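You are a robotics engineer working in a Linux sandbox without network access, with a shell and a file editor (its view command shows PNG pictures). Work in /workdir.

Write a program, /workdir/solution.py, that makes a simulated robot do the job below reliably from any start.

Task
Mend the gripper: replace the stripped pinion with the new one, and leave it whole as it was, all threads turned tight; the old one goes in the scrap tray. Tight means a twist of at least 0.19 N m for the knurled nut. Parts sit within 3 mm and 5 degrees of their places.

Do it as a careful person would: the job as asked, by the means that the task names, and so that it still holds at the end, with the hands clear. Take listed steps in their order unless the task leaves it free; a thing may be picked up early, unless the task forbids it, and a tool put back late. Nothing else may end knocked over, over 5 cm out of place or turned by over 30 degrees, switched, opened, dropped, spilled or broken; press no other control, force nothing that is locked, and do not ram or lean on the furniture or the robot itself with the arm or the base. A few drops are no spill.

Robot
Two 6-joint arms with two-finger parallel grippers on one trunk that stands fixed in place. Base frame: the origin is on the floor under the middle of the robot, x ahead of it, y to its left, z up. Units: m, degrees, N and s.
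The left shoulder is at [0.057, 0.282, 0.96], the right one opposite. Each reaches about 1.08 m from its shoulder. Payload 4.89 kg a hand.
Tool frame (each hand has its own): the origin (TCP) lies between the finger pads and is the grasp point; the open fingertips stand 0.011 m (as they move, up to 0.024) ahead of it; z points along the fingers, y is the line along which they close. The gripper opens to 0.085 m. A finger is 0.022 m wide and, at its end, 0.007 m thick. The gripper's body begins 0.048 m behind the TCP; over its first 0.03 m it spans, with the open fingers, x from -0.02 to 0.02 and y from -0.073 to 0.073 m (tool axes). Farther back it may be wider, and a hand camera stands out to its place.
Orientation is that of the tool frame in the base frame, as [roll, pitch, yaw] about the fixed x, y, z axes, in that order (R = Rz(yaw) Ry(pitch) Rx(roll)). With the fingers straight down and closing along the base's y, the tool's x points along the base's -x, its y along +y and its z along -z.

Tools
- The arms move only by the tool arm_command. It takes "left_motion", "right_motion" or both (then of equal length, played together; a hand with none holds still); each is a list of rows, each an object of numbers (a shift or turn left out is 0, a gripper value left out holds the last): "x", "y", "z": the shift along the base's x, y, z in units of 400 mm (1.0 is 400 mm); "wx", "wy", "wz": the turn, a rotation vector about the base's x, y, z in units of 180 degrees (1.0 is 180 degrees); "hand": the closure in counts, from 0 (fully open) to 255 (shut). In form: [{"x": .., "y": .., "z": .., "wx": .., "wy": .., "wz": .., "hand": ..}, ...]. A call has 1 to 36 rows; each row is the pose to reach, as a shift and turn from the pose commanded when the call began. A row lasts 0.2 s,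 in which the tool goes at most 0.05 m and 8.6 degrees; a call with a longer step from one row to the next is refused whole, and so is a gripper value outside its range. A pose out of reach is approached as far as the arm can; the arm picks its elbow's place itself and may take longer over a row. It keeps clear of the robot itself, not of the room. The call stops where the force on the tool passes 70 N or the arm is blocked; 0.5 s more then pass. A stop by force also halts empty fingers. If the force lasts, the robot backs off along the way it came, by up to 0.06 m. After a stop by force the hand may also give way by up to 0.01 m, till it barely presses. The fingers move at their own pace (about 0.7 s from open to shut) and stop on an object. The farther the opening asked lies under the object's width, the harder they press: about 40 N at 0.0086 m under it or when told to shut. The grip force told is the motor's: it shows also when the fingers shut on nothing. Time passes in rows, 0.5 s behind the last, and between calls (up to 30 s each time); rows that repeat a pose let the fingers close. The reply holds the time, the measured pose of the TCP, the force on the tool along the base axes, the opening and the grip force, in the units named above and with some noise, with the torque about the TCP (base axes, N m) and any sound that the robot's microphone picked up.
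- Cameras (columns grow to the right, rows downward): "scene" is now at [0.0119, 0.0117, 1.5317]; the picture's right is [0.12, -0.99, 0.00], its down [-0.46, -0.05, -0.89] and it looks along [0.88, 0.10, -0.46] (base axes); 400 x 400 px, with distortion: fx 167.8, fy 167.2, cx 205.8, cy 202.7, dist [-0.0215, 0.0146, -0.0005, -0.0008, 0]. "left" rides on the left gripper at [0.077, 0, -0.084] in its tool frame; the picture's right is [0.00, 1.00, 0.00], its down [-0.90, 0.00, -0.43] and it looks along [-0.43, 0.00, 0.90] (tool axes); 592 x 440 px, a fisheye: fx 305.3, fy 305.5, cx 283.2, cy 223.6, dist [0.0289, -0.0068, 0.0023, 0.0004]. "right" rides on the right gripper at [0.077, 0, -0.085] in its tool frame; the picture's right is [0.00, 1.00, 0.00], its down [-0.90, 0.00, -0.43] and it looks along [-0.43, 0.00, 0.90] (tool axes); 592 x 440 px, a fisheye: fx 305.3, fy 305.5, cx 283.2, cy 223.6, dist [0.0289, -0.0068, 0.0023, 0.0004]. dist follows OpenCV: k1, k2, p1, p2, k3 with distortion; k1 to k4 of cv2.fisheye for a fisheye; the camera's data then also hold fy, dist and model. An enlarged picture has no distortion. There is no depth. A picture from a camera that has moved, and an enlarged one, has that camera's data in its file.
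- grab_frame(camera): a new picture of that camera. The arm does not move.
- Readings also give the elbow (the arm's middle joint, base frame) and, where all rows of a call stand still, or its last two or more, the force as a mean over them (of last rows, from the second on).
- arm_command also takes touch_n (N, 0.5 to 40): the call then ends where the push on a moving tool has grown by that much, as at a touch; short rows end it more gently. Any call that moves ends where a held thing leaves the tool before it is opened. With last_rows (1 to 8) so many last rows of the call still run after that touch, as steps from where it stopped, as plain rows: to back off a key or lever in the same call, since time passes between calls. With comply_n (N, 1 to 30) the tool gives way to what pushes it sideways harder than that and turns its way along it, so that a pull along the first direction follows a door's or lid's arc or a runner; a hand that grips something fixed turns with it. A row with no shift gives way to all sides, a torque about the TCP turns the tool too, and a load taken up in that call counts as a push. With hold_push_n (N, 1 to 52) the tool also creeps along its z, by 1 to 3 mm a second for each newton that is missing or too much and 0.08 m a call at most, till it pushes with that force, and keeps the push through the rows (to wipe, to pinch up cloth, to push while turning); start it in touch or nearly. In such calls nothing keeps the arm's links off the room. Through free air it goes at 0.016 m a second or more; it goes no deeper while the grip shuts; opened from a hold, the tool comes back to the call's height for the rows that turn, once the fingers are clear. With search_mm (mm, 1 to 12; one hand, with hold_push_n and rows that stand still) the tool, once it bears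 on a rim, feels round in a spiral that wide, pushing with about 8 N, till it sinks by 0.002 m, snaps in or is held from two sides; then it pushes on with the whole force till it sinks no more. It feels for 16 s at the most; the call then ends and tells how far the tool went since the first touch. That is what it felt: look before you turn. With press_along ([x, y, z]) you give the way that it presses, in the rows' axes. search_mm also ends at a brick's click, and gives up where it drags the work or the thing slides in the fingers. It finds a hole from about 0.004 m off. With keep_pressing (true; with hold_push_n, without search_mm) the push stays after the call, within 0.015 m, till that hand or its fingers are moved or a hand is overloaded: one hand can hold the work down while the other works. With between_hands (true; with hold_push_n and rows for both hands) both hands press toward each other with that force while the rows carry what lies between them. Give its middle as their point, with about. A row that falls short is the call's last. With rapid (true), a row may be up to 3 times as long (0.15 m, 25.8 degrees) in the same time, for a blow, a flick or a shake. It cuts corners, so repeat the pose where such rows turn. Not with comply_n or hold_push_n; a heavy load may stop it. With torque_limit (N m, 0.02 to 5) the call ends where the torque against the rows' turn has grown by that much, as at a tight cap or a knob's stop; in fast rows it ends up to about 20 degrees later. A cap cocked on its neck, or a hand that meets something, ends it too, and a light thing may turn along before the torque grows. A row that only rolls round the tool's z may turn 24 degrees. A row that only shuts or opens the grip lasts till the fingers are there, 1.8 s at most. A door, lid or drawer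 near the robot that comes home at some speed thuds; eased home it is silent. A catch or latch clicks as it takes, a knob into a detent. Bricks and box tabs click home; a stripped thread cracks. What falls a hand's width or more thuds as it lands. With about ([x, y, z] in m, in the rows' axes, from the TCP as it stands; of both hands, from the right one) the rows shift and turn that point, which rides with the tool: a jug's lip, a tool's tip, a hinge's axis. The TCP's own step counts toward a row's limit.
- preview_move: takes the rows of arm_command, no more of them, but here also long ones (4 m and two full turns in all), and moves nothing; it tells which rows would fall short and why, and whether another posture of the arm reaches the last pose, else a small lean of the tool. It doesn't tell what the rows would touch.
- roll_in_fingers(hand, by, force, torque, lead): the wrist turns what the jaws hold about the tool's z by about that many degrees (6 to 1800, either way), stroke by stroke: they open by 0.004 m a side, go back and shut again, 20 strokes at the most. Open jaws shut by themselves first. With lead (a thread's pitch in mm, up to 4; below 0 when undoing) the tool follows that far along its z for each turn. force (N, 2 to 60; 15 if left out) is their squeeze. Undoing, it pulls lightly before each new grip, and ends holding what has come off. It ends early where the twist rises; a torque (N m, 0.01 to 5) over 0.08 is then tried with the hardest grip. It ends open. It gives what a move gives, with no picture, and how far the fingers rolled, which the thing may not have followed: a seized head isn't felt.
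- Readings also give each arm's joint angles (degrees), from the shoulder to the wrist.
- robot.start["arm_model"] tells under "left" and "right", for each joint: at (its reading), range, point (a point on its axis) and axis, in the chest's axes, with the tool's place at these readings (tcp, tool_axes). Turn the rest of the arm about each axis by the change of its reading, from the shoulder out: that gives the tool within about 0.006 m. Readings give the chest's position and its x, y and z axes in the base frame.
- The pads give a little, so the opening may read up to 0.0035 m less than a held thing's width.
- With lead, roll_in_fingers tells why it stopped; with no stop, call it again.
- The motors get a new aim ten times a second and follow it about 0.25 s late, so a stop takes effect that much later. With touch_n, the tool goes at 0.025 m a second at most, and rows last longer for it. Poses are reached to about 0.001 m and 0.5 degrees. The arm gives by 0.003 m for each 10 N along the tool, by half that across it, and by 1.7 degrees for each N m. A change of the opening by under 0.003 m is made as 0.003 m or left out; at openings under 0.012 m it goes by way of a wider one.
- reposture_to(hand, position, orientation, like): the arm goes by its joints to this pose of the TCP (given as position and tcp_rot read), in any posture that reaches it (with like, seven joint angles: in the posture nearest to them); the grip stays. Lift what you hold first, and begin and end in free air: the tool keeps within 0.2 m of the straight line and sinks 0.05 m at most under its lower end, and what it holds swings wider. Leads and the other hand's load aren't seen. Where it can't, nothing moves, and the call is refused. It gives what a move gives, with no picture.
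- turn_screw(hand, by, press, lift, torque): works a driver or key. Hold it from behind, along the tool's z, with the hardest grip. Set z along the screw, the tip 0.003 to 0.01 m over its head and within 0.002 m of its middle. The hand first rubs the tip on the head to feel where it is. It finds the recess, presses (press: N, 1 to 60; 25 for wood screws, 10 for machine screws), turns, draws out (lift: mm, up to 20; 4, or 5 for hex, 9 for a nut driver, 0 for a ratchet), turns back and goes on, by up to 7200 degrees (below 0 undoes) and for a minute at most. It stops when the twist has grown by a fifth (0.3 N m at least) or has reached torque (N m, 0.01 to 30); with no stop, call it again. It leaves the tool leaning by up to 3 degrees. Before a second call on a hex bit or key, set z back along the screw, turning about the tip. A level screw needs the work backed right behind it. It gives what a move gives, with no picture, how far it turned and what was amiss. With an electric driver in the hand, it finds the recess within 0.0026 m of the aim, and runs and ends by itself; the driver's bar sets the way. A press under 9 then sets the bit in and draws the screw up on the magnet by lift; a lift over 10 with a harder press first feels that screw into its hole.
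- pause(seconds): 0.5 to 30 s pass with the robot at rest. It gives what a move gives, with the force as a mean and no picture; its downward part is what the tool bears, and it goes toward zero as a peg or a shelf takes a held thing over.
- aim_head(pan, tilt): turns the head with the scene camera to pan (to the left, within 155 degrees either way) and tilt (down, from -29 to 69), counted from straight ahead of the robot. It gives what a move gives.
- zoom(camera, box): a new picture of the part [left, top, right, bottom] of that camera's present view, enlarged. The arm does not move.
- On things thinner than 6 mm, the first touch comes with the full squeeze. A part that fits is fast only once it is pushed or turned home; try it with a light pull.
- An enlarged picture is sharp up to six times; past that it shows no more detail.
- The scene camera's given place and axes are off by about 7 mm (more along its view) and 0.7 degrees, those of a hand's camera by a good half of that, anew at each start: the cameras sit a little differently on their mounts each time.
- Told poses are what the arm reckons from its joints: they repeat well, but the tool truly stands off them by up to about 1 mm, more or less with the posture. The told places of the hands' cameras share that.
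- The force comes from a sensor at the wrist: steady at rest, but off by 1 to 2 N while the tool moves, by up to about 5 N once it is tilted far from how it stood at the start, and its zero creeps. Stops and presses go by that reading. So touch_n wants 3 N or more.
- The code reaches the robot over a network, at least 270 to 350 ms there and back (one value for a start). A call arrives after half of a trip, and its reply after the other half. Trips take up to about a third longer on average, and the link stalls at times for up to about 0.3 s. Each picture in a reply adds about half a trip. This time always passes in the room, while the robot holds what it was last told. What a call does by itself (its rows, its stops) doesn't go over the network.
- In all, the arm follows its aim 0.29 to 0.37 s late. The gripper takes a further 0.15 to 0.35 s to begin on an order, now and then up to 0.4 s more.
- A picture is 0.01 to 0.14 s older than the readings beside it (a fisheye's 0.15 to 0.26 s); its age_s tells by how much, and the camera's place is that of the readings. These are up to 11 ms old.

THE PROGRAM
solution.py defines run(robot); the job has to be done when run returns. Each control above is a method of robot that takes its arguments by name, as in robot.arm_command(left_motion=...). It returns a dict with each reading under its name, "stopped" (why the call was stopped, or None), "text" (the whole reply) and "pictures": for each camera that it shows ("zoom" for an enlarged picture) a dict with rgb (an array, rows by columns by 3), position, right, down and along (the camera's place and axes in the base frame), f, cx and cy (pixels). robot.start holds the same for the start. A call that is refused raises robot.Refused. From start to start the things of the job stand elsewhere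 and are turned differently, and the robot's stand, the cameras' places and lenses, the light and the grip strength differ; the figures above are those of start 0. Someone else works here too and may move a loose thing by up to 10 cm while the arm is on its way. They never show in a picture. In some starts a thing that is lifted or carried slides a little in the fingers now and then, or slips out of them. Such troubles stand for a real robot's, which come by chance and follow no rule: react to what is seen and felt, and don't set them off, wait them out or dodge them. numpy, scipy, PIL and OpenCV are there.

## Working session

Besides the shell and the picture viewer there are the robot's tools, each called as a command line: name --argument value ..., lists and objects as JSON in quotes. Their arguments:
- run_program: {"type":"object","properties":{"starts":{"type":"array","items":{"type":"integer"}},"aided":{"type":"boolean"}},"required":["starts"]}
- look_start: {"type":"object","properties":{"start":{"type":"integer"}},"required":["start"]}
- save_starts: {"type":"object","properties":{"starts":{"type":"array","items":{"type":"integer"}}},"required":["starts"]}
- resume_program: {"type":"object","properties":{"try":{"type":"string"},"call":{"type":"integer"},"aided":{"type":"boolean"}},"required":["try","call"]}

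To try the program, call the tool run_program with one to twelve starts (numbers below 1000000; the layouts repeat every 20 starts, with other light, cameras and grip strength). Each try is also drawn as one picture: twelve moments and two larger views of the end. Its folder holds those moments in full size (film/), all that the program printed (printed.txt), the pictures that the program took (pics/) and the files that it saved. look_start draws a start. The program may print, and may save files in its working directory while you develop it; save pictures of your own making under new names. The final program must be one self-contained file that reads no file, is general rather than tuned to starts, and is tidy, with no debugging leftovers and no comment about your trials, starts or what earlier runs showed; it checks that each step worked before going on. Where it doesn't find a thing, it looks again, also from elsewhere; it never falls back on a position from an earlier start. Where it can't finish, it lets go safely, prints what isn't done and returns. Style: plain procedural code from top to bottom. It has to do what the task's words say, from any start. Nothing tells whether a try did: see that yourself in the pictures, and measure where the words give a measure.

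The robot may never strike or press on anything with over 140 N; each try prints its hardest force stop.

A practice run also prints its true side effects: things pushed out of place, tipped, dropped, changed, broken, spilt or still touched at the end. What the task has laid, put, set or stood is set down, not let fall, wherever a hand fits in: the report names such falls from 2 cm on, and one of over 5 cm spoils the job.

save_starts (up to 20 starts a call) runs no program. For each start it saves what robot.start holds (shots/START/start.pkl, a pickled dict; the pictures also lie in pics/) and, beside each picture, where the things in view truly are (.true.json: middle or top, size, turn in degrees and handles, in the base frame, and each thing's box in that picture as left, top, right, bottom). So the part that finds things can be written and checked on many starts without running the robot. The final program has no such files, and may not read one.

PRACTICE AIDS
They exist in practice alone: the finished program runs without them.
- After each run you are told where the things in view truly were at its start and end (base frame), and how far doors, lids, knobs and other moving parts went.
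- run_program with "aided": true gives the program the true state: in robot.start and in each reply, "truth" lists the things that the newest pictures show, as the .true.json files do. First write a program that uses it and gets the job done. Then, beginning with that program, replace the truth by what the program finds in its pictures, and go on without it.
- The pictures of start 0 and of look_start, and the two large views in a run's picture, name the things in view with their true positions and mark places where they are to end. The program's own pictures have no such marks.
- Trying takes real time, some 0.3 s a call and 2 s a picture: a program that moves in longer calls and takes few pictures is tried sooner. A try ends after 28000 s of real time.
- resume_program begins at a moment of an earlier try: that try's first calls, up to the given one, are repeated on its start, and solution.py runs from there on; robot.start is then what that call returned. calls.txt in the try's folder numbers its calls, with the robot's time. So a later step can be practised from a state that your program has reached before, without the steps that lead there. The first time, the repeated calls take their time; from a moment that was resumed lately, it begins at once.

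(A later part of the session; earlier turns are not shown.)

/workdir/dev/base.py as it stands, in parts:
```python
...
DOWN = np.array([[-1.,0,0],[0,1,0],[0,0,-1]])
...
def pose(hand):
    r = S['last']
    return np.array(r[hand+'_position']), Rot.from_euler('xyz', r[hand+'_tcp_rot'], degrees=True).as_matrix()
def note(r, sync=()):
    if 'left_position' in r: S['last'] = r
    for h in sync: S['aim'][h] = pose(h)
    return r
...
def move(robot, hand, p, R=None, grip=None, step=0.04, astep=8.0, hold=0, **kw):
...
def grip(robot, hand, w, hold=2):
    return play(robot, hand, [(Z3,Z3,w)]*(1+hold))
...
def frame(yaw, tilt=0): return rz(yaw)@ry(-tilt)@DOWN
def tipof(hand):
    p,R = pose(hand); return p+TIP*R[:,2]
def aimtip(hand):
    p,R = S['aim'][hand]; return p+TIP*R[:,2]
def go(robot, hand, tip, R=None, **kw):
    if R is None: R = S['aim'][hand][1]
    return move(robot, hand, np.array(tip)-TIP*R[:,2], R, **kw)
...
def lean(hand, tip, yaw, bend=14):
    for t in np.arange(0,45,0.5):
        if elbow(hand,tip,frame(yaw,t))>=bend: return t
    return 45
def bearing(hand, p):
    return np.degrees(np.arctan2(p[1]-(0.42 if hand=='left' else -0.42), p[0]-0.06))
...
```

View /tmp/m1.png

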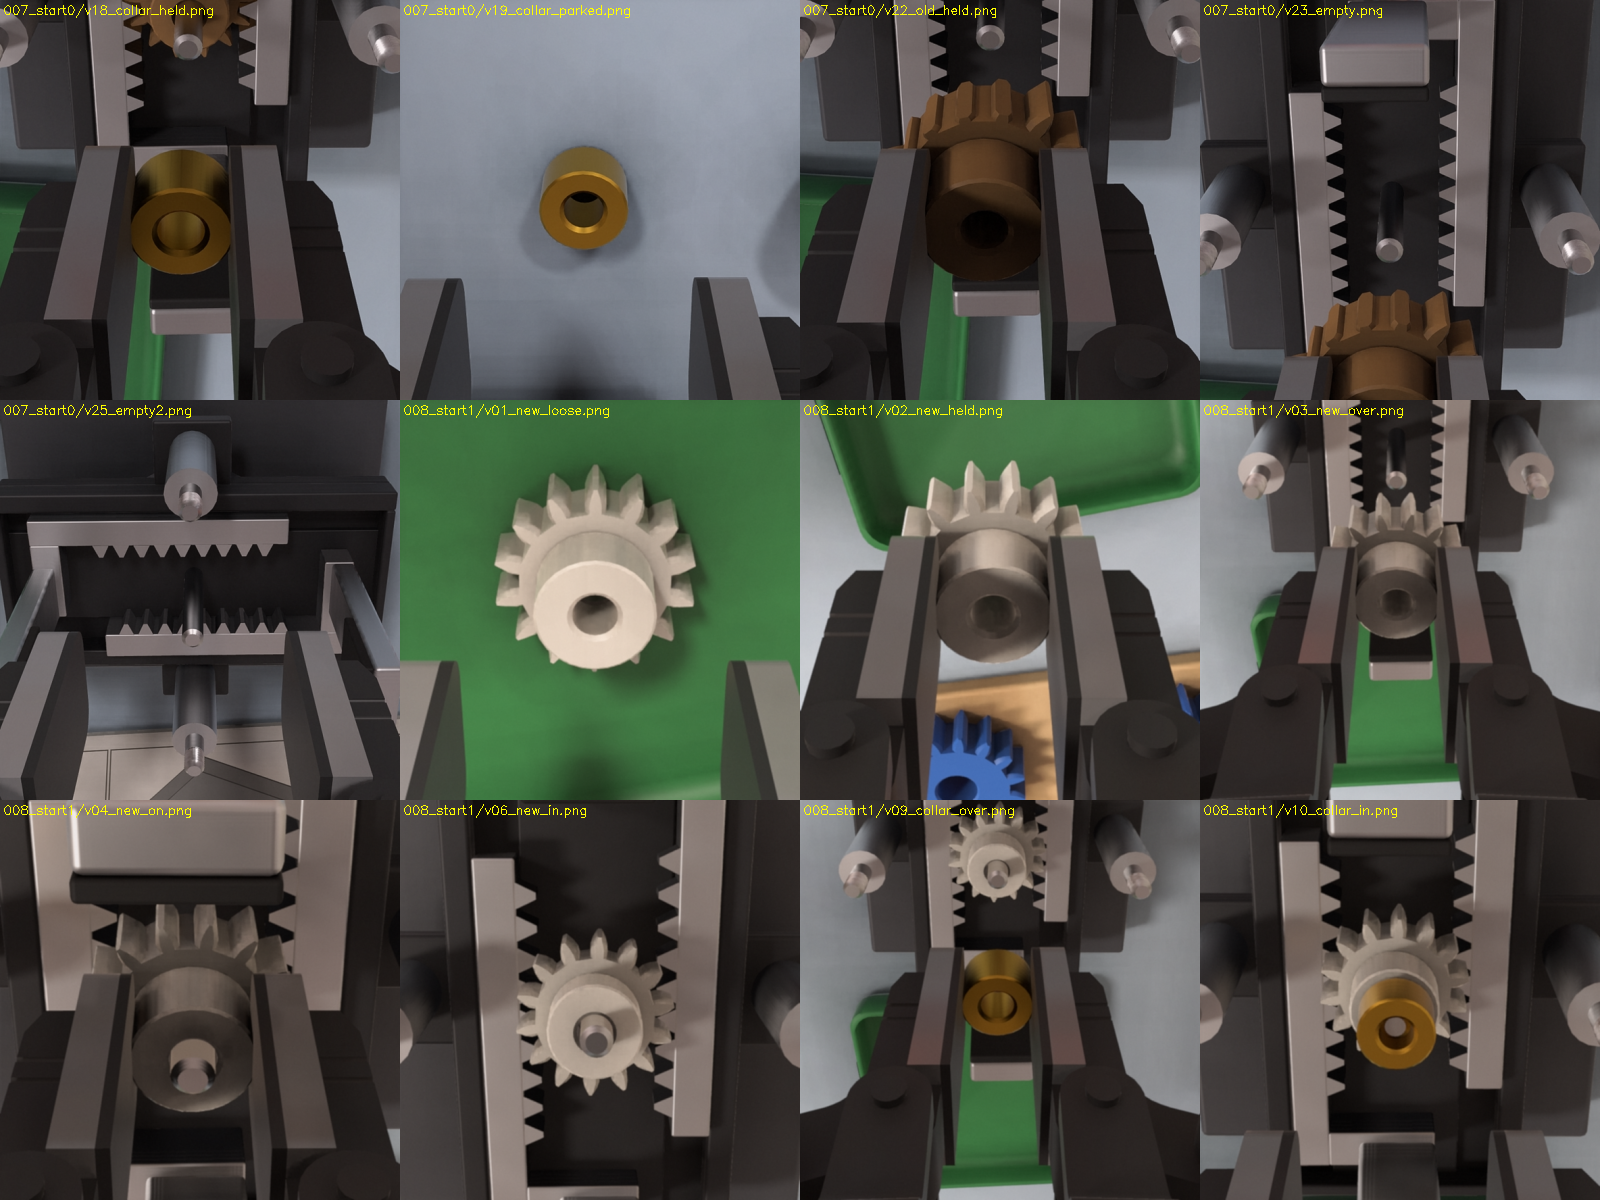

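```bash
cd /workdir/runs; python - <<'EOF'
import pickle,glob
for f in sorted(glob.glob('008_start1/v*.pkl')):
    p=pickle.load(open(f,'rb'))
    print(f[11:], [(t['name'][:9],t.get('centre'),t.get('yaw'),t.get('tilt')) for t in p['truth'] if any(n in t['name'] for n in ('brack','collar','new','body'))])
EOF
grep -n "seat\|^on\|grip\|centre" 008_start1/printed.txt | cut -c1-260 | head -30; python - <<'EOF'
import pickle
p=pickle.load(open('/workdir/runs/008_start1/v10_collar_in.pkl','rb'))
print({k:v for k,v in p.items() if k!='truth'})
for t in p['truth']: print(t)
EOF
```

```text
v01_new_loose.pkl [('new pinio', [0.766, -0.104, 0.754], -86.0, 0), ('brass col', [0.677, 0.1, 0.745], 0.0, 0), ('shaft bra', [0.678, 0.274, 0.746], 180.0, 0), ('gripper b', [0.777, 0.05, 0.785], -90.0, 0)]
v02_new_held.pkl [('new pinio', [0.766, -0.104, 0.872], -86.0, 1), ('brass col', [0.677, 0.1, 0.745], 0.0, 0), ('shaft bra', [0.678, 0.274, 0.746], 180.0, 0), ('gripper b', [0.777, 0.05, 0.785], -90.0, 0)]
v03_new_over.pkl [('new pinio', [0.777, 0.05, 0.872], -77.0, 0), ('brass col', [0.677, 0.1, 0.745], 0.0, 0), ('shaft bra', [0.678, 0.274, 0.746], 180.0, 0), ('gripper b', [0.777, 0.05, 0.785], -90.0, 0)]
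v04_new_on.pkl [('new pinio', [0.777, 0.05, 0.808], -74.0, 2), ('brass col', [0.677, 0.1, 0.745], 0.0, 0), ('shaft bra', [0.678, 0.274, 0.746], 180.0, 0), ('gripper b', [0.777, 0.05, 0.785], -90.0, 0)]
v05_new_on.pkl [('new pinio', [0.777, 0.05, 0.809], -59.0, 0), ('brass col', [0.677, 0.1, 0.745], 0.0, 0), ('shaft bra', [0.678, 0.274, 0.746], 180.0, 0), ('gripper b', [0.777, 0.05, 0.785], -90.0, 0)]
v06_new_in.pkl [('new pinio', [0.777, 0.05, 0.805], -68.0, 0), ('brass col', [0.677, 0.1, 0.745], 0.0, 0), ('shaft bra', [0.678, 0.274, 0.746], 180.0, 0), ('gripper b', [0.777, 0.05, 0.785], -90.0, 0)]
v07_collar_loose.pkl [('new pinio', [0.777, 0.05, 0.805], -68.0, 0), ('brass col', [0.677, 0.1, 0.745], 0.0, 0), ('shaft bra', [0.678, 0.274, 0.746], 180.0, 0), ('gripper b', [0.777, 0.05, 0.785], -90.0, 0)]
v08_collar_held.pkl [('new pinio', [0.777, 0.05, 0.805], -68.0, 0), ('brass col', [0.677, 0.099, 0.878], 0.0, 0), ('shaft bra', [0.678, 0.274, 0.746], 180.0, 0), ('gripper b', [0.777, 0.05, 0.785], -90.0, 0)]
v09_collar_over.pkl [('new pinio', [0.777, 0.05, 0.805], -68.0, 0), ('brass col', [0.777, 0.05, 0.878], -89.0, 0), ('shaft bra', [0.678, 0.274, 0.746], 180.0, 0), ('gripper b', [0.777, 0.05, 0.785], -90.0, 0)]
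v10_collar_in.pkl [('new pinio', [0.777, 0.05, 0.805], -68.0, 0), ('brass col', [0.777, 0.05, 0.821], -89.0, 0), ('shaft bra', [0.678, 0.274, 0.746], 180.0, 0), ('gripper b', [0.777, 0.05, 0.785], -90.0, 0)]
v11_bracket_loose.pkl [('new pinio', [0.777, 0.05, 0.805], -68.0, 0), ('brass col', [0.777, 0.05, 0.821], -89.0, 0), ('shaft bra', [0.644, 0.315, 0.746], -177.0, 0)]
v12_bracket_held.pkl [('new pinio', [0.777, 0.05, 0.805], -68.0, 0), ('brass col', [0.777, 0.05, 0.821], -89.0, 0), ('shaft bra', [0.653, 0.315, 0.746], -177.0, 0)]
v13_bracket_over.pkl [('new pinio', [0.777, 0.05, 0.805], -68.0, 0), ('brass col', [0.777, 0.05, 0.821], -89.0, 0), ('shaft bra', [0.653, 0.315, 0.746], -177.0, 0), ('gripper b', [0.777, 0.05, 0.785], -90.0, 0)]
v14_bracket_in.pkl [('new pinio', [0.777, 0.05, 0.805], -68.0, 0), ('brass col', [0.777, 0.05, 0.821], -89.0, 0), ('shaft bra', [0.653, 0.315, 0.746], -177.0, 0), ('gripper b', [0.777, 0.05, 0.785], -90.0, 0)]
v15_nut_loose.pkl [('new pinio', [0.777, 0.05, 0.805], -68.0, 0), ('brass col', [0.777, 0.05, 0.821], -89.0, 0), ('shaft bra', [0.653, 0.315, 0.746], -177.0, 0), ('gripper b', [0.777, 0.05, 0.785], -90.0, 0)]
v16_nut_held.pkl [('new pinio', [0.777, 0.05, 0.805], -68.0, 0), ('brass col', [0.777, 0.05, 0.821], -89.0, 0), ('shaft bra', [0.653, 0.315, 0.746], -177.0, 0), ('gripper b', [0.777, 0.05, 0.785], -90.0, 0)]
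v17_nut_on.pkl [('new pinio', [0.775, 0.051, 0.805], -68.0, 0), ('brass col', [0.775, 0.051, 0.821], -89.0, 0), ('shaft bra', [0.653, 0.315, 0.746], -177.0, 0), ('gripper b', [0.775, 0.051, 0.785], -90.0, 0)]
2:centre tipz=0.7573 t=325.6 p=[0.7659, -0.1041, 0.7809] e=[-0.1, -0.1, 0.3] r=[179.8, -0.4, 171.2] F=[-0.32, -0.33, -0.19] T=[0.06, -0.06, 0.0] w=0.0176 g=11.4 j3,6=[37.7, 19.0] stop= []
3:grip tipz=0.7575 t=331.0 p=[0.7659, -0.1041, 0.7811] e=[-0.1, -0.1, 0.5] r=[180.0, -0.4, 81.3] F=[-0.61, -0.23, 0.37] T=[0.02, -0.12, -0.01] w=0.0176 g=20.8 j3,6=[38.2, -70.8] stop= []
11:on tipz=0.8110 t=365.8 p=[0.777, 0.0499, 0.8346] e=[0.2, -0.2, 0.0] r=[179.9, -0.3, 90.1] F=[-0.1, -0.6, -0.4] T=[0.07, -0.03, 0.01] w=0.0173 g=19.6 j3,6=[60.7, -72.1] stop= []
18:seat tipz=0.8053 t=392.7 p=[0.7771, 0.0497, 0.8289] e=[0.3, -0.4, 9.3] r=[179.8, -0.2, 90.0] F=[-4.51, 1.16, 17.12] T=[0.11, 0.08, -0.03] w=0.0168 g=17.6 j3,6=[60.8, -72.2] stop= []
21:centre tipz=0.7423 t=409.4 p=[0.677, 0.0997, 0.7659] e=[0.0, -0.3, -0.2] r=[180.0, -0.1, -89.8] F=[-0.59, -0.35, -0.23] T=[0.05, -0.1, 0.01] w=0.0147 g=12.6 j3,6=[88.9, 106.5] stop= []
22:grip tipz=0.7425 t=414.7 p=[0.677, 0.0995, 0.7661] e=[0.0, -0.5, 0.0] r=[179.6, -0.1, 179.9] F=[-0.44, -0.37, -0.01] T=[0.07, -0.01, -0.01] w=0.0147 g=24.1 j3,6=[88.5, 16.3] stop= []
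28:seat tipz=0.8156 t=441.3 p=[0.7772, 0.0497, 0.8392] e=[0.4, -0.4, 9.1] r=[179.8, -0.3, 90.3] F=[-3.66, 1.18, 16.32] T=[0.04, 0.06, -0.01] w=0.0147 g=24.3 j3,6=[60.3, -71.9] stop= []
31:grip tipz=0.7454 t=453.9 p=[0.6782, 0.2743, 0.769] e=[0.2, -0.1, 3.4] r=[180.0, -0.2, 89.8] F=[-0.74, -0.27, 6.46] T=[0.01, 0.03, -0.02] w=0.0272 g=0.3 j3,6=[100.3, -89.1] stop= []
38:seat tipz=0.8185 t=486.8 p=[0.7771, 0.0499, 0.8421] e=[0.3, -0.2, 0.5] r=[179.8, 0.0, -179.9] F=[-0.3, -0.3, -0.06] T=[0.03, -0.05, 0.01] w=0.0272 g=0.0 j3,6=[60.1, 17.9] stop= []
41:centre tipz=0.7453 t=500.2 p=[0.6779, 0.1497, 0.7689] e=[-0.1, -0.3, -0.2] r=[179.7, -0.3, -89.9] F=[-0.55, -0.43, 0.06] T=[0.07, -0.07, 0.0] w=0.0248 g=12.6 j3,6=[92.8, 102.1] stop= []
42:grip tipz=0.7456 t=505.5 p=[0.6781, 0.1496, 0.7692] e=[0.1, -0.4, 0.1] r=[179.9, -0.4, 179.8] F=[-0.59, -0.49, -0.65] T=[0.03, -0.07, 0.02] w=0.0248 g=27.9 j3,6=[92.5, 12.0] stop= []
49:on tipz=0.8363 t=536.9 p=[0.7358, 0.0498, 0.8599] e=[0.0, -0.4, 2.8] r=[179.8, -0.2, -30.3] F=[-1.52, -0.01, 6.14] T=[0.13, 0.03, -0.02] w=0.0243 g=26.0 j3,6=[69.1, 168.3] stop= []
{'position': array([0.7773, 0.1265, 0.984 ]), 'right': array([1.0e+00, 6.1e-03, 8.0e-04]), 'down': array([ 0.0052, -0.9048,  0.4256]), 'along': array([ 0.0033, -0.4256, -0.9049]), 'f': 1367.5, 'cx': 301.6, 'cy': 341.3, 'age_s': 0.181, 'tool': (array([0.7769, 0.0496, 0.8987]), array([[-0.00523589,  0.99998482,  0.00171789],
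       [ 0.99997258,  0.00522682,  0.00524502],
       [ 0.00523596,  0.0017453 , -0.99998477]])), 'width': 0.0259, 'point': array([0.77682, 0.05013, 0.81   ])}
{'name': 'rack jaw', 'centre': [0.785, 0.06, 0.817], 'size': [0.079, 0.034, 0.07], 'yaw': -90.0, 'tilt': 1, 'foot_top_z': [0.782, 0.852]}
{'name': 'rack jaw', 'centre': [0.77, 0.039, 0.817], 'size': [0.079, 0.034, 0.07], 'yaw': 90.0, 'tilt': 1, 'foot_top_z': [0.782, 0.852]}
{'name': 'new pinion', 'centre': [0.777, 0.05, 0.805], 'size': [0.031, 0.031, 0.021], 'yaw': -68.0, 'tilt': 0, 'foot_top_z': [0.795, 0.816]}
{'name': 'brass collar', 'centre': [0.777, 0.05, 0.821], 'size': [0.015, 0.015, 0.01], 'yaw': -89.0, 'tilt': 0, 'foot_top_z': [0.816, 0.826]}
{'name': 'shaft bracket', 'centre': [0.678, 0.274, 0.746], 'size': [0.032, 0.104, 0.013], 'yaw': 180.0, 'tilt': 0, 'foot_top_z': [0.74, 0.753]}
{'name': 'knurled nut', 'centre': [0.678, 0.15, 0.747], 'size': [0.025, 0.025, 0.014], 'yaw': 146.0, 'tilt': 0, 'foot_top_z': [0.74, 0.754]}
{'name': 'knurled nut', 'centre': [0.677, 0.199, 0.747], 'size': [0.025, 0.025, 0.014], 'yaw': 127.0, 'tilt': 0, 'foot_top_z': [0.74, 0.754]}
{'name': 'stripped pinion', 'centre': [0.768, 0.23, 0.754], 'size': [0.031, 0.028, 0.021], 'yaw': 75.0, 'tilt': 0, 'foot_top_z': [0.744, 0.765]}
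{'name': 'grip scrap', 'top': [0.777, 0.24, 0.744], 'size': [0.114, 0.104], 'yaw': -90.0}
{'name': 'gripper body', 'centre': [0.777, 0.05, 0.785], 'size': [0.13, 0.11, 0.09], 'yaw': -90.0, 'tilt': 0, 'foot_top_z': [0.74, 0.83]}
{'name': 'leaflet', 'centre': [0.985, 0.095, 0.873], 'size': [0.42, 0.193, 0.265], 'yaw': -90.0, 'tilt': 0, 'foot_top_z': [0.74, 1.005]}
{'name': 'spares tray', 'centre': [0.766, -0.104, 0.749], 'size': [0.12, 0.11, 0.018], 'yaw': -86.0, 'tilt': 0, 'foot_top_z': [0.74, 0.758]}
{'name': 'scrap tray', 'centre': [0.777, 0.24, 0.749], 'size': [0.12, 0.11, 0.018], 'yaw': -90.0, 'tilt': 0, 'foot_top_z': [0.74, 0.758]}
{'name': 'planet gear', 'centre': [0.807, -0.267, 0.755], 'size': [0.05, 0.05, 0.015], 'yaw': -90.0, 'tilt': 0, 'foot_top_z': [0.748, 0.763]}
{'name': 'planet gear', 'centre': [0.727, -0.267, 0.755], 'size': [0.05, 0.05, 0.015], 'yaw': -90.0, 'tilt': 0, 'foot_top_z': [0.748, 0.763]}
{'name': 'range sensor', 'centre': [0.792, 0.38, 0.763], 'size': [0.044, 0.018, 0.031], 'yaw': -90.0, 'tilt': 0, 'foot_top_z': [0.748, 0.779]}
```

```bash
cd /workdir; cat > dev/e9.py <<'EOF'
def run(robot):
    note(robot.start, ['left','right'])
    T = {t['name']:np.array(t.get('centre',t.get('top'))) for t in robot.start['truth']}
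    G = T['shaft bracket']*[1,1,0]
    H = 'left' if G[1]>0.02 else 'right'
    O = 'right' if H=='left' else 'left'
    s = 1 if H=='left' else -1
    move(robot,O,[0.45,-0.5*s,1.1],DOWN)
    def pin(r):
        for t in r.get('truth') or []:
            if t['name']=='new pinion': return t
    last=[None]
    def L(tag, r):
        t=pin(r)
        if t is None: print(tag,'unseen',r['stopped']); return r
        p,R=pose(H)
        rel=np.round((np.array(t['centre'])-tipof(H))@R*1000,1)
        spin=(t['yaw']-r[H+'_tcp_rot'][2])%360
        print(tag,'t%.0f'%r['clock'],t['centre'],'rel',rel.tolist(),'spin %.0f'%spin,'tilt',t['tilt'],'w',r[H+'_grip_width'],'g',r[H+'_gripper_force'],r['stopped'] or '',[l for l in r['text'].split('\n') if not l.startswith(('chest','head','left','right','clock','stopped'))] or '')
        return r
    p=T['new pinion'].copy()
    spots=[G+[-0.10,-0.05,0.74],G+[-0.10,0.08,0.74],G+[-0.10,-0.03,0.74],G+[-0.10,0.05,0.74],G+[-0.10,-0.04,0.74]]
    for k,sp in enumerate(spots):
        for tries in range(3):
            yaw=bearing(H,p); tilt=lean(H,p+[0,0,0.05],yaw); R=frame(yaw,tilt)
            go(robot,H,[p[0]-0.02,p[1],0.87],R,grip=0.034)
            go(robot,H,p+[0,0,0.04],R)
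            t=pin(robot.grab_frame(camera=H))
            if t is None:
                t=pin(robot.grab_frame(camera='scene'))
                if t is None: print('lost'); return
            q=np.array(t['centre']); d=np.linalg.norm(q-p); p=q
            if t['tilt']>10: print('TIPPED',t); return
            if d<0.004: break
            print('MOVED',d,t)
        go(robot,H,p+[0,0,0.003],step=0.02)
        L('grip%d'%k,grip(robot,H,0.0 if k%2==0 else 0.012,1))
        ok=True
        for tag,tip,Rr,st in (('lift',p+[0,0,0.02],R,0.01),('up',[p[0]-0.02,p[1],0.875],R,0.03),('over',G+[-0.03,0,0.875],frame(-90*s),0.04),('away',sp+[0,0,0.135],frame(0),0.04),('down',sp+[0,0,0.025],frame(0),0.03),('set',sp+[0,0,0.0125],frame(0),0.005)):
            r=L(' '+tag,go(robot,H,tip,Rr,step=st))
            if r['stopped'] or r[H+'_grip_width']<0.015:
                print('SLIP'); robot.grab_frame(camera=H); robot.grab_frame(camera='scene'); L('  after',note(robot.pause(seconds=1))); ok=False; break
        grip(robot,H,0.034,0)
        r=go(robot,H,aimtip(H)*[1,1,0]+[0,0,0.87]); t=pin(r)
        if t is None: print('lost'); return
        p=np.array(t['centre'])
EOF
cat dev/base.py dev/e9.py > solution.py
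```

```text
(no output)
```

run_program --starts '[20,21,22,23,24,25,26,27,28,29,30,31]' --aided true

```text
start 20: the program ran to its end; ended at 116 s after 66 calls; force stops 0; side effects: none; picture: runs/011_start20/film.png
truly, at the start (base frame, m): rack jaw middle [0.884, 0.06, 0.817], turned -90.0 degrees; rack jaw middle [0.87, 0.04, 0.817], turned 90.0 degrees; new pinion middle [0.811, -0.096, 0.754], turned -94.0 degrees; shaft bracket middle [0.877, 0.05, 0.823], turned -90.0 degrees; knurled nut middle [0.836, 0.05, 0.83], turned -90.0 degrees; knurled nut middle [0.918, 0.05, 0.83], turned -90.0 degrees; stripped pinion middle [0.877, 0.049, 0.795], turned 0.0 degrees; grip scrap top [0.877, 0.24, 0.744], turned -90.0 degrees; planet gear middle [0.827, -0.267, 0.755], turned -90.0 degrees; hand knob middle [0.82, -0.465, 0.758], turned 0.0 degrees; planet gear middle [0.907, -0.267, 0.755], turned -90.0 degrees; ring gear board middle [0.907, -0.365, 0.744], turned -90.0 degrees; spares tray middle [0.811, -0.096, 0.749], turned -94.0 degrees; motor driver middle [0.822, 0.425, 0.758], turned -90.0 degrees; ring gear middle [0.935, -0.412, 0.755], turned -90.0 degrees; scrap tray middle [0.877, 0.24, 0.749], turned -90.0 degrees
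truly, at the end (base frame, m): rack jaw middle [0.884, 0.06, 0.817], turned -90.0 degrees; rack jaw middle [0.87, 0.04, 0.817], turned 90.0 degrees; new pinion middle [0.776, 0.01, 0.75], turned 46.0 degrees; shaft bracket middle [0.877, 0.05, 0.823], turned -90.0 degrees; knurled nut middle [0.836, 0.05, 0.83], turned -90.0 degrees; stripped pinion middle [0.877, 0.049, 0.795], turned 0.0 degrees; grip scrap top [0.877, 0.24, 0.744], turned -90.0 degrees; gripper body middle [0.877, 0.05, 0.785], turned -90.0 degrees; spares tray middle [0.811, -0.096, 0.749], turned -94.0 degrees; scrap tray middle [0.877, 0.24, 0.749], turned -90.0 degrees; leaflet middle [1.073, 0.017, 0.873], turned -86.0 degrees; planet gear middle [0.827, -0.267, 0.755], turned -90.0 degrees; planet gear middle [0.907, -0.267, 0.755], turned -90.0 degrees; planet gear middle [0.987, -0.267, 0.755], turned -90.0 degrees; range sensor middle [0.892, 0.38, 0.763], turned -90.0 degrees; ring gear board middle [0.907, -0.365, 0.744], turned -90.0 degrees
 tilt 0 w 0.0171 g 40.4  
 set t23 [0.778, 0.0, 0.751] rel [-0.8, 0.1, 1.9] spin 120 tilt 0 w 0.0171 g 41.0  
grip1 t33 [0.778, 0.0, 0.751] rel [0.0, -0.4, 2.2] spin 151 tilt 1 w 0.0171 g 15.6  
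 lift t35 [0.778, 0.0, 0.767] rel [-0.3, -0.5, 2.6] spin 151 tilt 1 w 0.0171 g 15.7  
 up t36 [0.758, 0.0, 0.873] rel [-0.3, 0.3, 2.1] spin 151 tilt 1 w 0.0171 g 15.5  
 over t39 [0.847, 0.049, 0.873] rel [-0.6, 0.6, 2.5] spin 151 tilt 1 w 0.0171 g 16.0  
 away t42 [0.777, 0.13, 0.873] rel [0.0, 0.2, 2.4] spin 151 tilt 1 w 0.0171 g 15.5  
 down t44 [0.777, 0.13, 0.762] rel [-0.2, 0.3, 2.5] spin 151 tilt 1 w 0.0171 g 16.0  
 set t46 [0.777, 0.13, 0.751] rel [0.0, 0.2, 2.1] spin 152 tilt 0 w 0.0171 g 15.9  
grip2 t55 [0.777, 0.13, 0.751] rel [-0.2, 0.2, 1.7] spin 173 tilt 0 w 0.0178 g 40.7  
 lift t57 [0.777, 0.13, 0.768] rel [-0.1, -0.1, 2.8] spin 173 tilt 0 w 0.0178 g 41.1  
 up t58 [0.757, 0.13, 0.873] rel [-0.3, 0.0, 2.4] spin 173 tilt 0 w 0.0178 g 41.2  
 over t61 [0.847, 0.05, 0.873] rel [0.2, 0.3, 2.2] spin 173 tilt 0 w 0.0178 g 40.8  
 away t64 [0.777, 0.02, 0.873] rel [0.0, 0.4, 2.4] spin 173 tilt 1 w 0.0178 g 41.1  
 down t66 [0.778, 0.02, 0.763] rel [-0.6, 0.1, 2.1] spin 173 tilt 1 w 0.0178 g 41.0  
 set t68 [0.777, 0.02, 0.751] rel [0.0, 0.1, 2.0] spin 173 tilt 0 w 0.0178 g 40.2  
grip3 t78 [0.777, 0.02, 0.751] rel [-0.2, 0.0, 1.6] spin 202 tilt 0 w 0.0168 g 14.1  
 lift t79 [0.777, 0.02, 0.768] rel [0.0, 0.1, 2.4] spin 202 tilt 0 w 0.0168 g 14.2  
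 up t81 [0.758, 0.02, 0.873] rel [-0.7, 0.6, 2.0] spin 202 tilt 0 w 0.0168 g 13.9  
 over t83 [0.847, 0.05, 0.873] rel [0.1, -0.3, 2.0] spin 202 tilt 0 w 0.0168 g 13.6  
 away t87 [0.777, 0.1, 0.873] rel [-0.2, 0.2, 2.5] spin 202 tilt 0 w 0.0168 g 14.2  
 down t88 [0.778, 0.1, 0.763] rel [-0.9, -0.2, 2.1] spin 202 tilt 0 w 0.0168 g 13.8  
 set t90 [0.778, 0.1, 0.751] rel [-0.9, -0.2, 1.6] spin 202 tilt 0 w 0.0168 g 14.2  
grip4 t100 [0.778, 0.1, 0.75] rel [0.1, 0.0, 3.1] spin 226 tilt 0 w 0.0178 g 40.5  
 lift t102 [0.778, 0.1, 0.768] rel [-0.1, -0.1, 2.6] spin 226 tilt 0 w 0.0178 g 40.7  
 up t103 [0.757, 0.1, 0.872] rel [0.7, 0.2, 3.0] spin 226 tilt 0 w 0.0178 g 40.7  
 over t106 [0.846, 0.05, 0.873] rel [0.0, -0.6, 2.4] spin 226 tilt 0 w 0.0178 g 40.8  
 away t110 [0.776, 0.01, 0.873] rel [0.5, -0.2, 2.1] spin 226 tilt 0 w 0.0178 g 40.9  
 down t111 [0.776, 0.01, 0.762] rel [0.6, -0.2, 2.7] spin 226 tilt 0 w 0.0178 g 41.1  
 set t113 [0.776, 0.01, 0.751] rel [0.7, 0.2, 1.9] spin 226 tilt 0 w 0.0178 g 41.5

start 21: the program ran to its end; ended at 121 s after 66 calls; force stops 0; side effects: none; picture: runs/011_start21/film.png
truly, at the start (base frame, m): rack jaw middle [0.784, 0.06, 0.817], turned -90.0 degrees; rack jaw middle [0.77, 0.04, 0.817], turned 90.0 degrees; new pinion middle [0.766, -0.104, 0.754], turned -86.0 degrees; shaft bracket middle [0.777, 0.05, 0.823], turned -90.0 degrees; knurled nut middle [0.736, 0.05, 0.83], turned -90.0 degrees; knurled nut middle [0.818, 0.05, 0.83], turned -90.0 degrees; stripped pinion middle [0.777, 0.049, 0.795], turned 0.0 degrees; grip scrap top [0.777, 0.24, 0.744], turned -90.0 degrees; planet gear middle [0.727, -0.267, 0.755], turned -90.0 degrees; planet gear middle [0.807, -0.267, 0.755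], turned -90.0 degrees; spares tray middle [0.766, -0.104, 0.749], turned -86.0 degrees; ring gear board middle [0.807, -0.365, 0.744], turned -90.0 degrees; hand knob middle [0.72, -0.465, 0.758], turned 0.0 degrees; planet gear middle [0.887, -0.267, 0.755], turned -90.0 degrees; ring gear middle [0.835, -0.412, 0.755], turned -90.0 degrees; scrap tray middle [0.777, 0.24, 0.749], turned -90.0 degrees
truly, at the end (base frame, m): rack jaw middle [0.784, 0.06, 0.817], turned -90.0 degrees; rack jaw middle [0.77, 0.04, 0.817], turned 90.0 degrees; new pinion middle [0.677, 0.009, 0.75], turned 61.0 degrees; shaft bracket middle [0.777, 0.05, 0.823], turned -90.0 degrees; knurled nut middle [0.736, 0.05, 0.83], turned -90.0 degrees; knurled nut middle [0.818, 0.05, 0.83], turned -90.0 degrees; stripped pinion middle [0.777, 0.049, 0.795], turned 0.0 degrees; grip scrap top [0.777, 0.24, 0.744], turned -90.0 degrees; gripper body middle [0.777, 0.05, 0.785], turned -90.0 degrees; spares tray middle [0.766, -0.104, 0.749], turned -86.0 degrees; scrap tray middle [0.777, 0.24, 0.749], turned -90.0 degrees; planet gear middle [0.727, -0.267, 0.755], turned -90.0 degrees; leaflet middle [0.985, 0.095, 0.873], turned -90.0 degrees; planet gear middle [0.807, -0.267, 0.755], turned -90.0 degrees; planet gear middle [0.887, -0.267, 0.755], turned -90.0 degrees; range sensor middle [0.792, 0.38, 0.763], turned -90.0 degrees
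0.018 g 49.6  
 set t24 [0.678, -0.001, 0.751] rel [-0.6, -0.8, 2.3] spin 130 tilt 0 w 0.018 g 50.1  
grip1 t35 [0.677, -0.001, 0.751] rel [1.2, -0.4, 2.5] spin 155 tilt 0 w 0.0168 g 17.4  
 lift t36 [0.677, -0.001, 0.767] rel [0.7, -0.4, 2.8] spin 155 tilt 1 w 0.0168 g 17.7  
 up t38 [0.657, 0.0, 0.872] rel [1.4, -0.1, 2.6] spin 155 tilt 0 w 0.0168 g 17.5  
 over t40 [0.747, 0.051, 0.872] rel [1.1, -0.2, 3.3] spin 156 tilt 0 w 0.0168 g 17.1  
 away t44 [0.676, 0.13, 0.873] rel [1.1, -0.3, 2.1] spin 155 tilt 0 w 0.0168 g 17.3  
 down t46 [0.675, 0.13, 0.762] rel [1.5, -0.0, 2.9] spin 155 tilt 0 w 0.0168 g 17.3  
 set t47 [0.676, 0.13, 0.751] rel [1.0, -0.1, 2.2] spin 155 tilt 0 w 0.0168 g 17.4  
grip2 t58 [0.676, 0.13, 0.751] rel [0.2, -0.3, 2.0] spin 181 tilt 0 w 0.018 g 50.0  
 lift t59 [0.676, 0.13, 0.767] rel [0.1, -0.3, 2.5] spin 181 tilt 0 w 0.018 g 49.8  
 up t61 [0.655, 0.13, 0.872] rel [0.4, -0.3, 2.6] spin 181 tilt 0 w 0.018 g 49.5  
 over t64 [0.747, 0.05, 0.873] rel [-0.4, -0.1, 2.0] spin 181 tilt 0 w 0.018 g 50.1  
 away t68 [0.677, 0.02, 0.872] rel [0.5, 0.1, 2.7] spin 181 tilt 0 w 0.018 g 49.5  
 down t69 [0.677, 0.02, 0.763] rel [0.7, -0.2, 2.2] spin 181 tilt 0 w 0.018 g 50.3  
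 set t71 [0.677, 0.02, 0.751] rel [0.5, 0.0, 2.2] spin 181 tilt 0 w 0.018 g 49.4  
grip3 t82 [0.677, 0.02, 0.751] rel [0.2, -0.0, 1.9] spin 214 tilt 0 w 0.0176 g 20.4  
 lift t83 [0.677, 0.02, 0.768] rel [0.0, 0.1, 1.8] spin 214 tilt 0 w 0.0176 g 20.2  
 up t85 [0.657, 0.02, 0.872] rel [-0.2, 0.3, 2.3] spin 214 tilt 0 w 0.0176 g 20.3  
 over t88 [0.747, 0.05, 0.873] rel [0.1, -0.1, 1.6] spin 214 tilt 0 w 0.0176 g 20.0  
 away t91 [0.677, 0.1, 0.873] rel [0.1, -0.2, 2.2] spin 213 tilt 0 w 0.0176 g 19.7  
 down t93 [0.677, 0.1, 0.762] rel [0.3, 0.2, 2.8] spin 213 tilt 0 w 0.0176 g 20.1  
 set t95 [0.677, 0.1, 0.75] rel [0.5, -0.1, 3.0] spin 213 tilt 0 w 0.0176 g 20.2  
grip4 t105 [0.678, 0.1, 0.751] rel [-0.5, 0.2, 2.1] spin 241 tilt 0 w 0.0172 g 49.4  
 lift t107 [0.677, 0.1, 0.767] rel [0.2, -0.3, 2.8] spin 241 tilt 0 w 0.0172 g 50.3  
 up t108 [0.657, 0.099, 0.873] rel [-0.5, -0.8, 2.1] spin 241 tilt 0 w 0.0172 g 49.9  
 over t111 [0.747, 0.05, 0.873] rel [-0.3, -0.0, 2.2] spin 241 tilt 1 w 0.0172 g 49.7  
 away t115 [0.677, 0.01, 0.872] rel [0.1, -0.1, 2.8] spin 241 tilt 0 w 0.0172 g 50.0  
 down t116 [0.677, 0.009, 0.763] rel [-0.3, -0.9, 2.1] spin 241 tilt 0 w 0.0172 g 50.1  
 set t118 [0.677, 0.009, 0.751] rel [-0.2, -0.5, 1.8] spin 241 tilt 0 w 0.0172 g 50.1

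start 22: the program ran to its end; ended at 117 s after 66 calls; force stops 0; side effects: none; picture: runs/011_start22/film.png
truly, at the start (base frame, m): rack jaw middle [0.734, 0.06, 0.817], turned -90.0 degrees; rack jaw middle [0.72, 0.04, 0.817], turned 90.0 degrees; new pinion middle [0.726, -0.148, 0.754], turned -91.0 degrees; shaft bracket middle [0.727, 0.05, 0.823], turned -90.0 degrees; knurled nut middle [0.686, 0.05, 0.83], turned -90.0 degrees; knurled nut middle [0.768, 0.05, 0.83], turned -90.0 degrees; stripped pinion middle [0.727, 0.049, 0.795], turned 0.0 degrees; grip scrap top [0.727, 0.24, 0.744], turned -90.0 degrees; range sensor middle [0.742, 0.38, 0.763], turned -90.0 degrees; motor driver middle [0.672, 0.425, 0.758], turned -90.0 degrees; scrap tray middle [0.727, 0.24, 0.749], turned -90.0 degrees; beacon middle [0.757, 0.47, 0.762], turned -90.0 degrees; rover wheel middle [0.832, 0.377, 0.756], turned -90.0 degrees; control board middle [0.687, 0.495, 0.758], turned -90.0 degrees; module board middle [0.757, 0.47, 0.744], turned -90.0 degrees; rover wheel middle [0.832, 0.465, 0.756], turned -90.0 degrees
truly, at the end (base frame, m): rack jaw middle [0.734, 0.06, 0.817], turned -90.0 degrees; rack jaw middle [0.72, 0.04, 0.817], turned 90.0 degrees; new pinion middle [0.626, 0.009, 0.75], turned 56.0 degrees; shaft bracket middle [0.727, 0.05, 0.823], turned -90.0 degrees; knurled nut middle [0.686, 0.05, 0.83], turned -90.0 degrees; knurled nut middle [0.768, 0.05, 0.83], turned -90.0 degrees; stripped pinion middle [0.727, 0.049, 0.795], turned 0.0 degrees; grip scrap top [0.727, 0.24, 0.744], turned -90.0 degrees; gripper body middle [0.727, 0.05, 0.785], turned -90.0 degrees; spares tray middle [0.726, -0.148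, 0.749], turned -91.0 degrees; scrap tray middle [0.727, 0.24, 0.749], turned -90.0 degrees; planet gear middle [0.677, -0.267, 0.755], turned -90.0 degrees; leaflet middle [0.939, 0.079, 0.873], turned -78.0 degrees; planet gear middle [0.757, -0.267, 0.755], turned -90.0 degrees; planet gear middle [0.837, -0.267, 0.755], turned -90.0 degrees; hand knob middle [0.67, -0.465, 0.758], turned 0.0 degrees
7, -0.001, 0.751] rel [0.2, -0.7, 2.0] spin 107 tilt 0 w 0.0172 g 36.8  
grip1 t34 [0.626, -0.001, 0.751] rel [1.1, -0.6, 2.4] spin 143 tilt 0 w 0.0176 g 24.4  
 lift t35 [0.626, -0.001, 0.767] rel [0.9, -0.6, 3.0] spin 143 tilt 0 w 0.0176 g 24.8  
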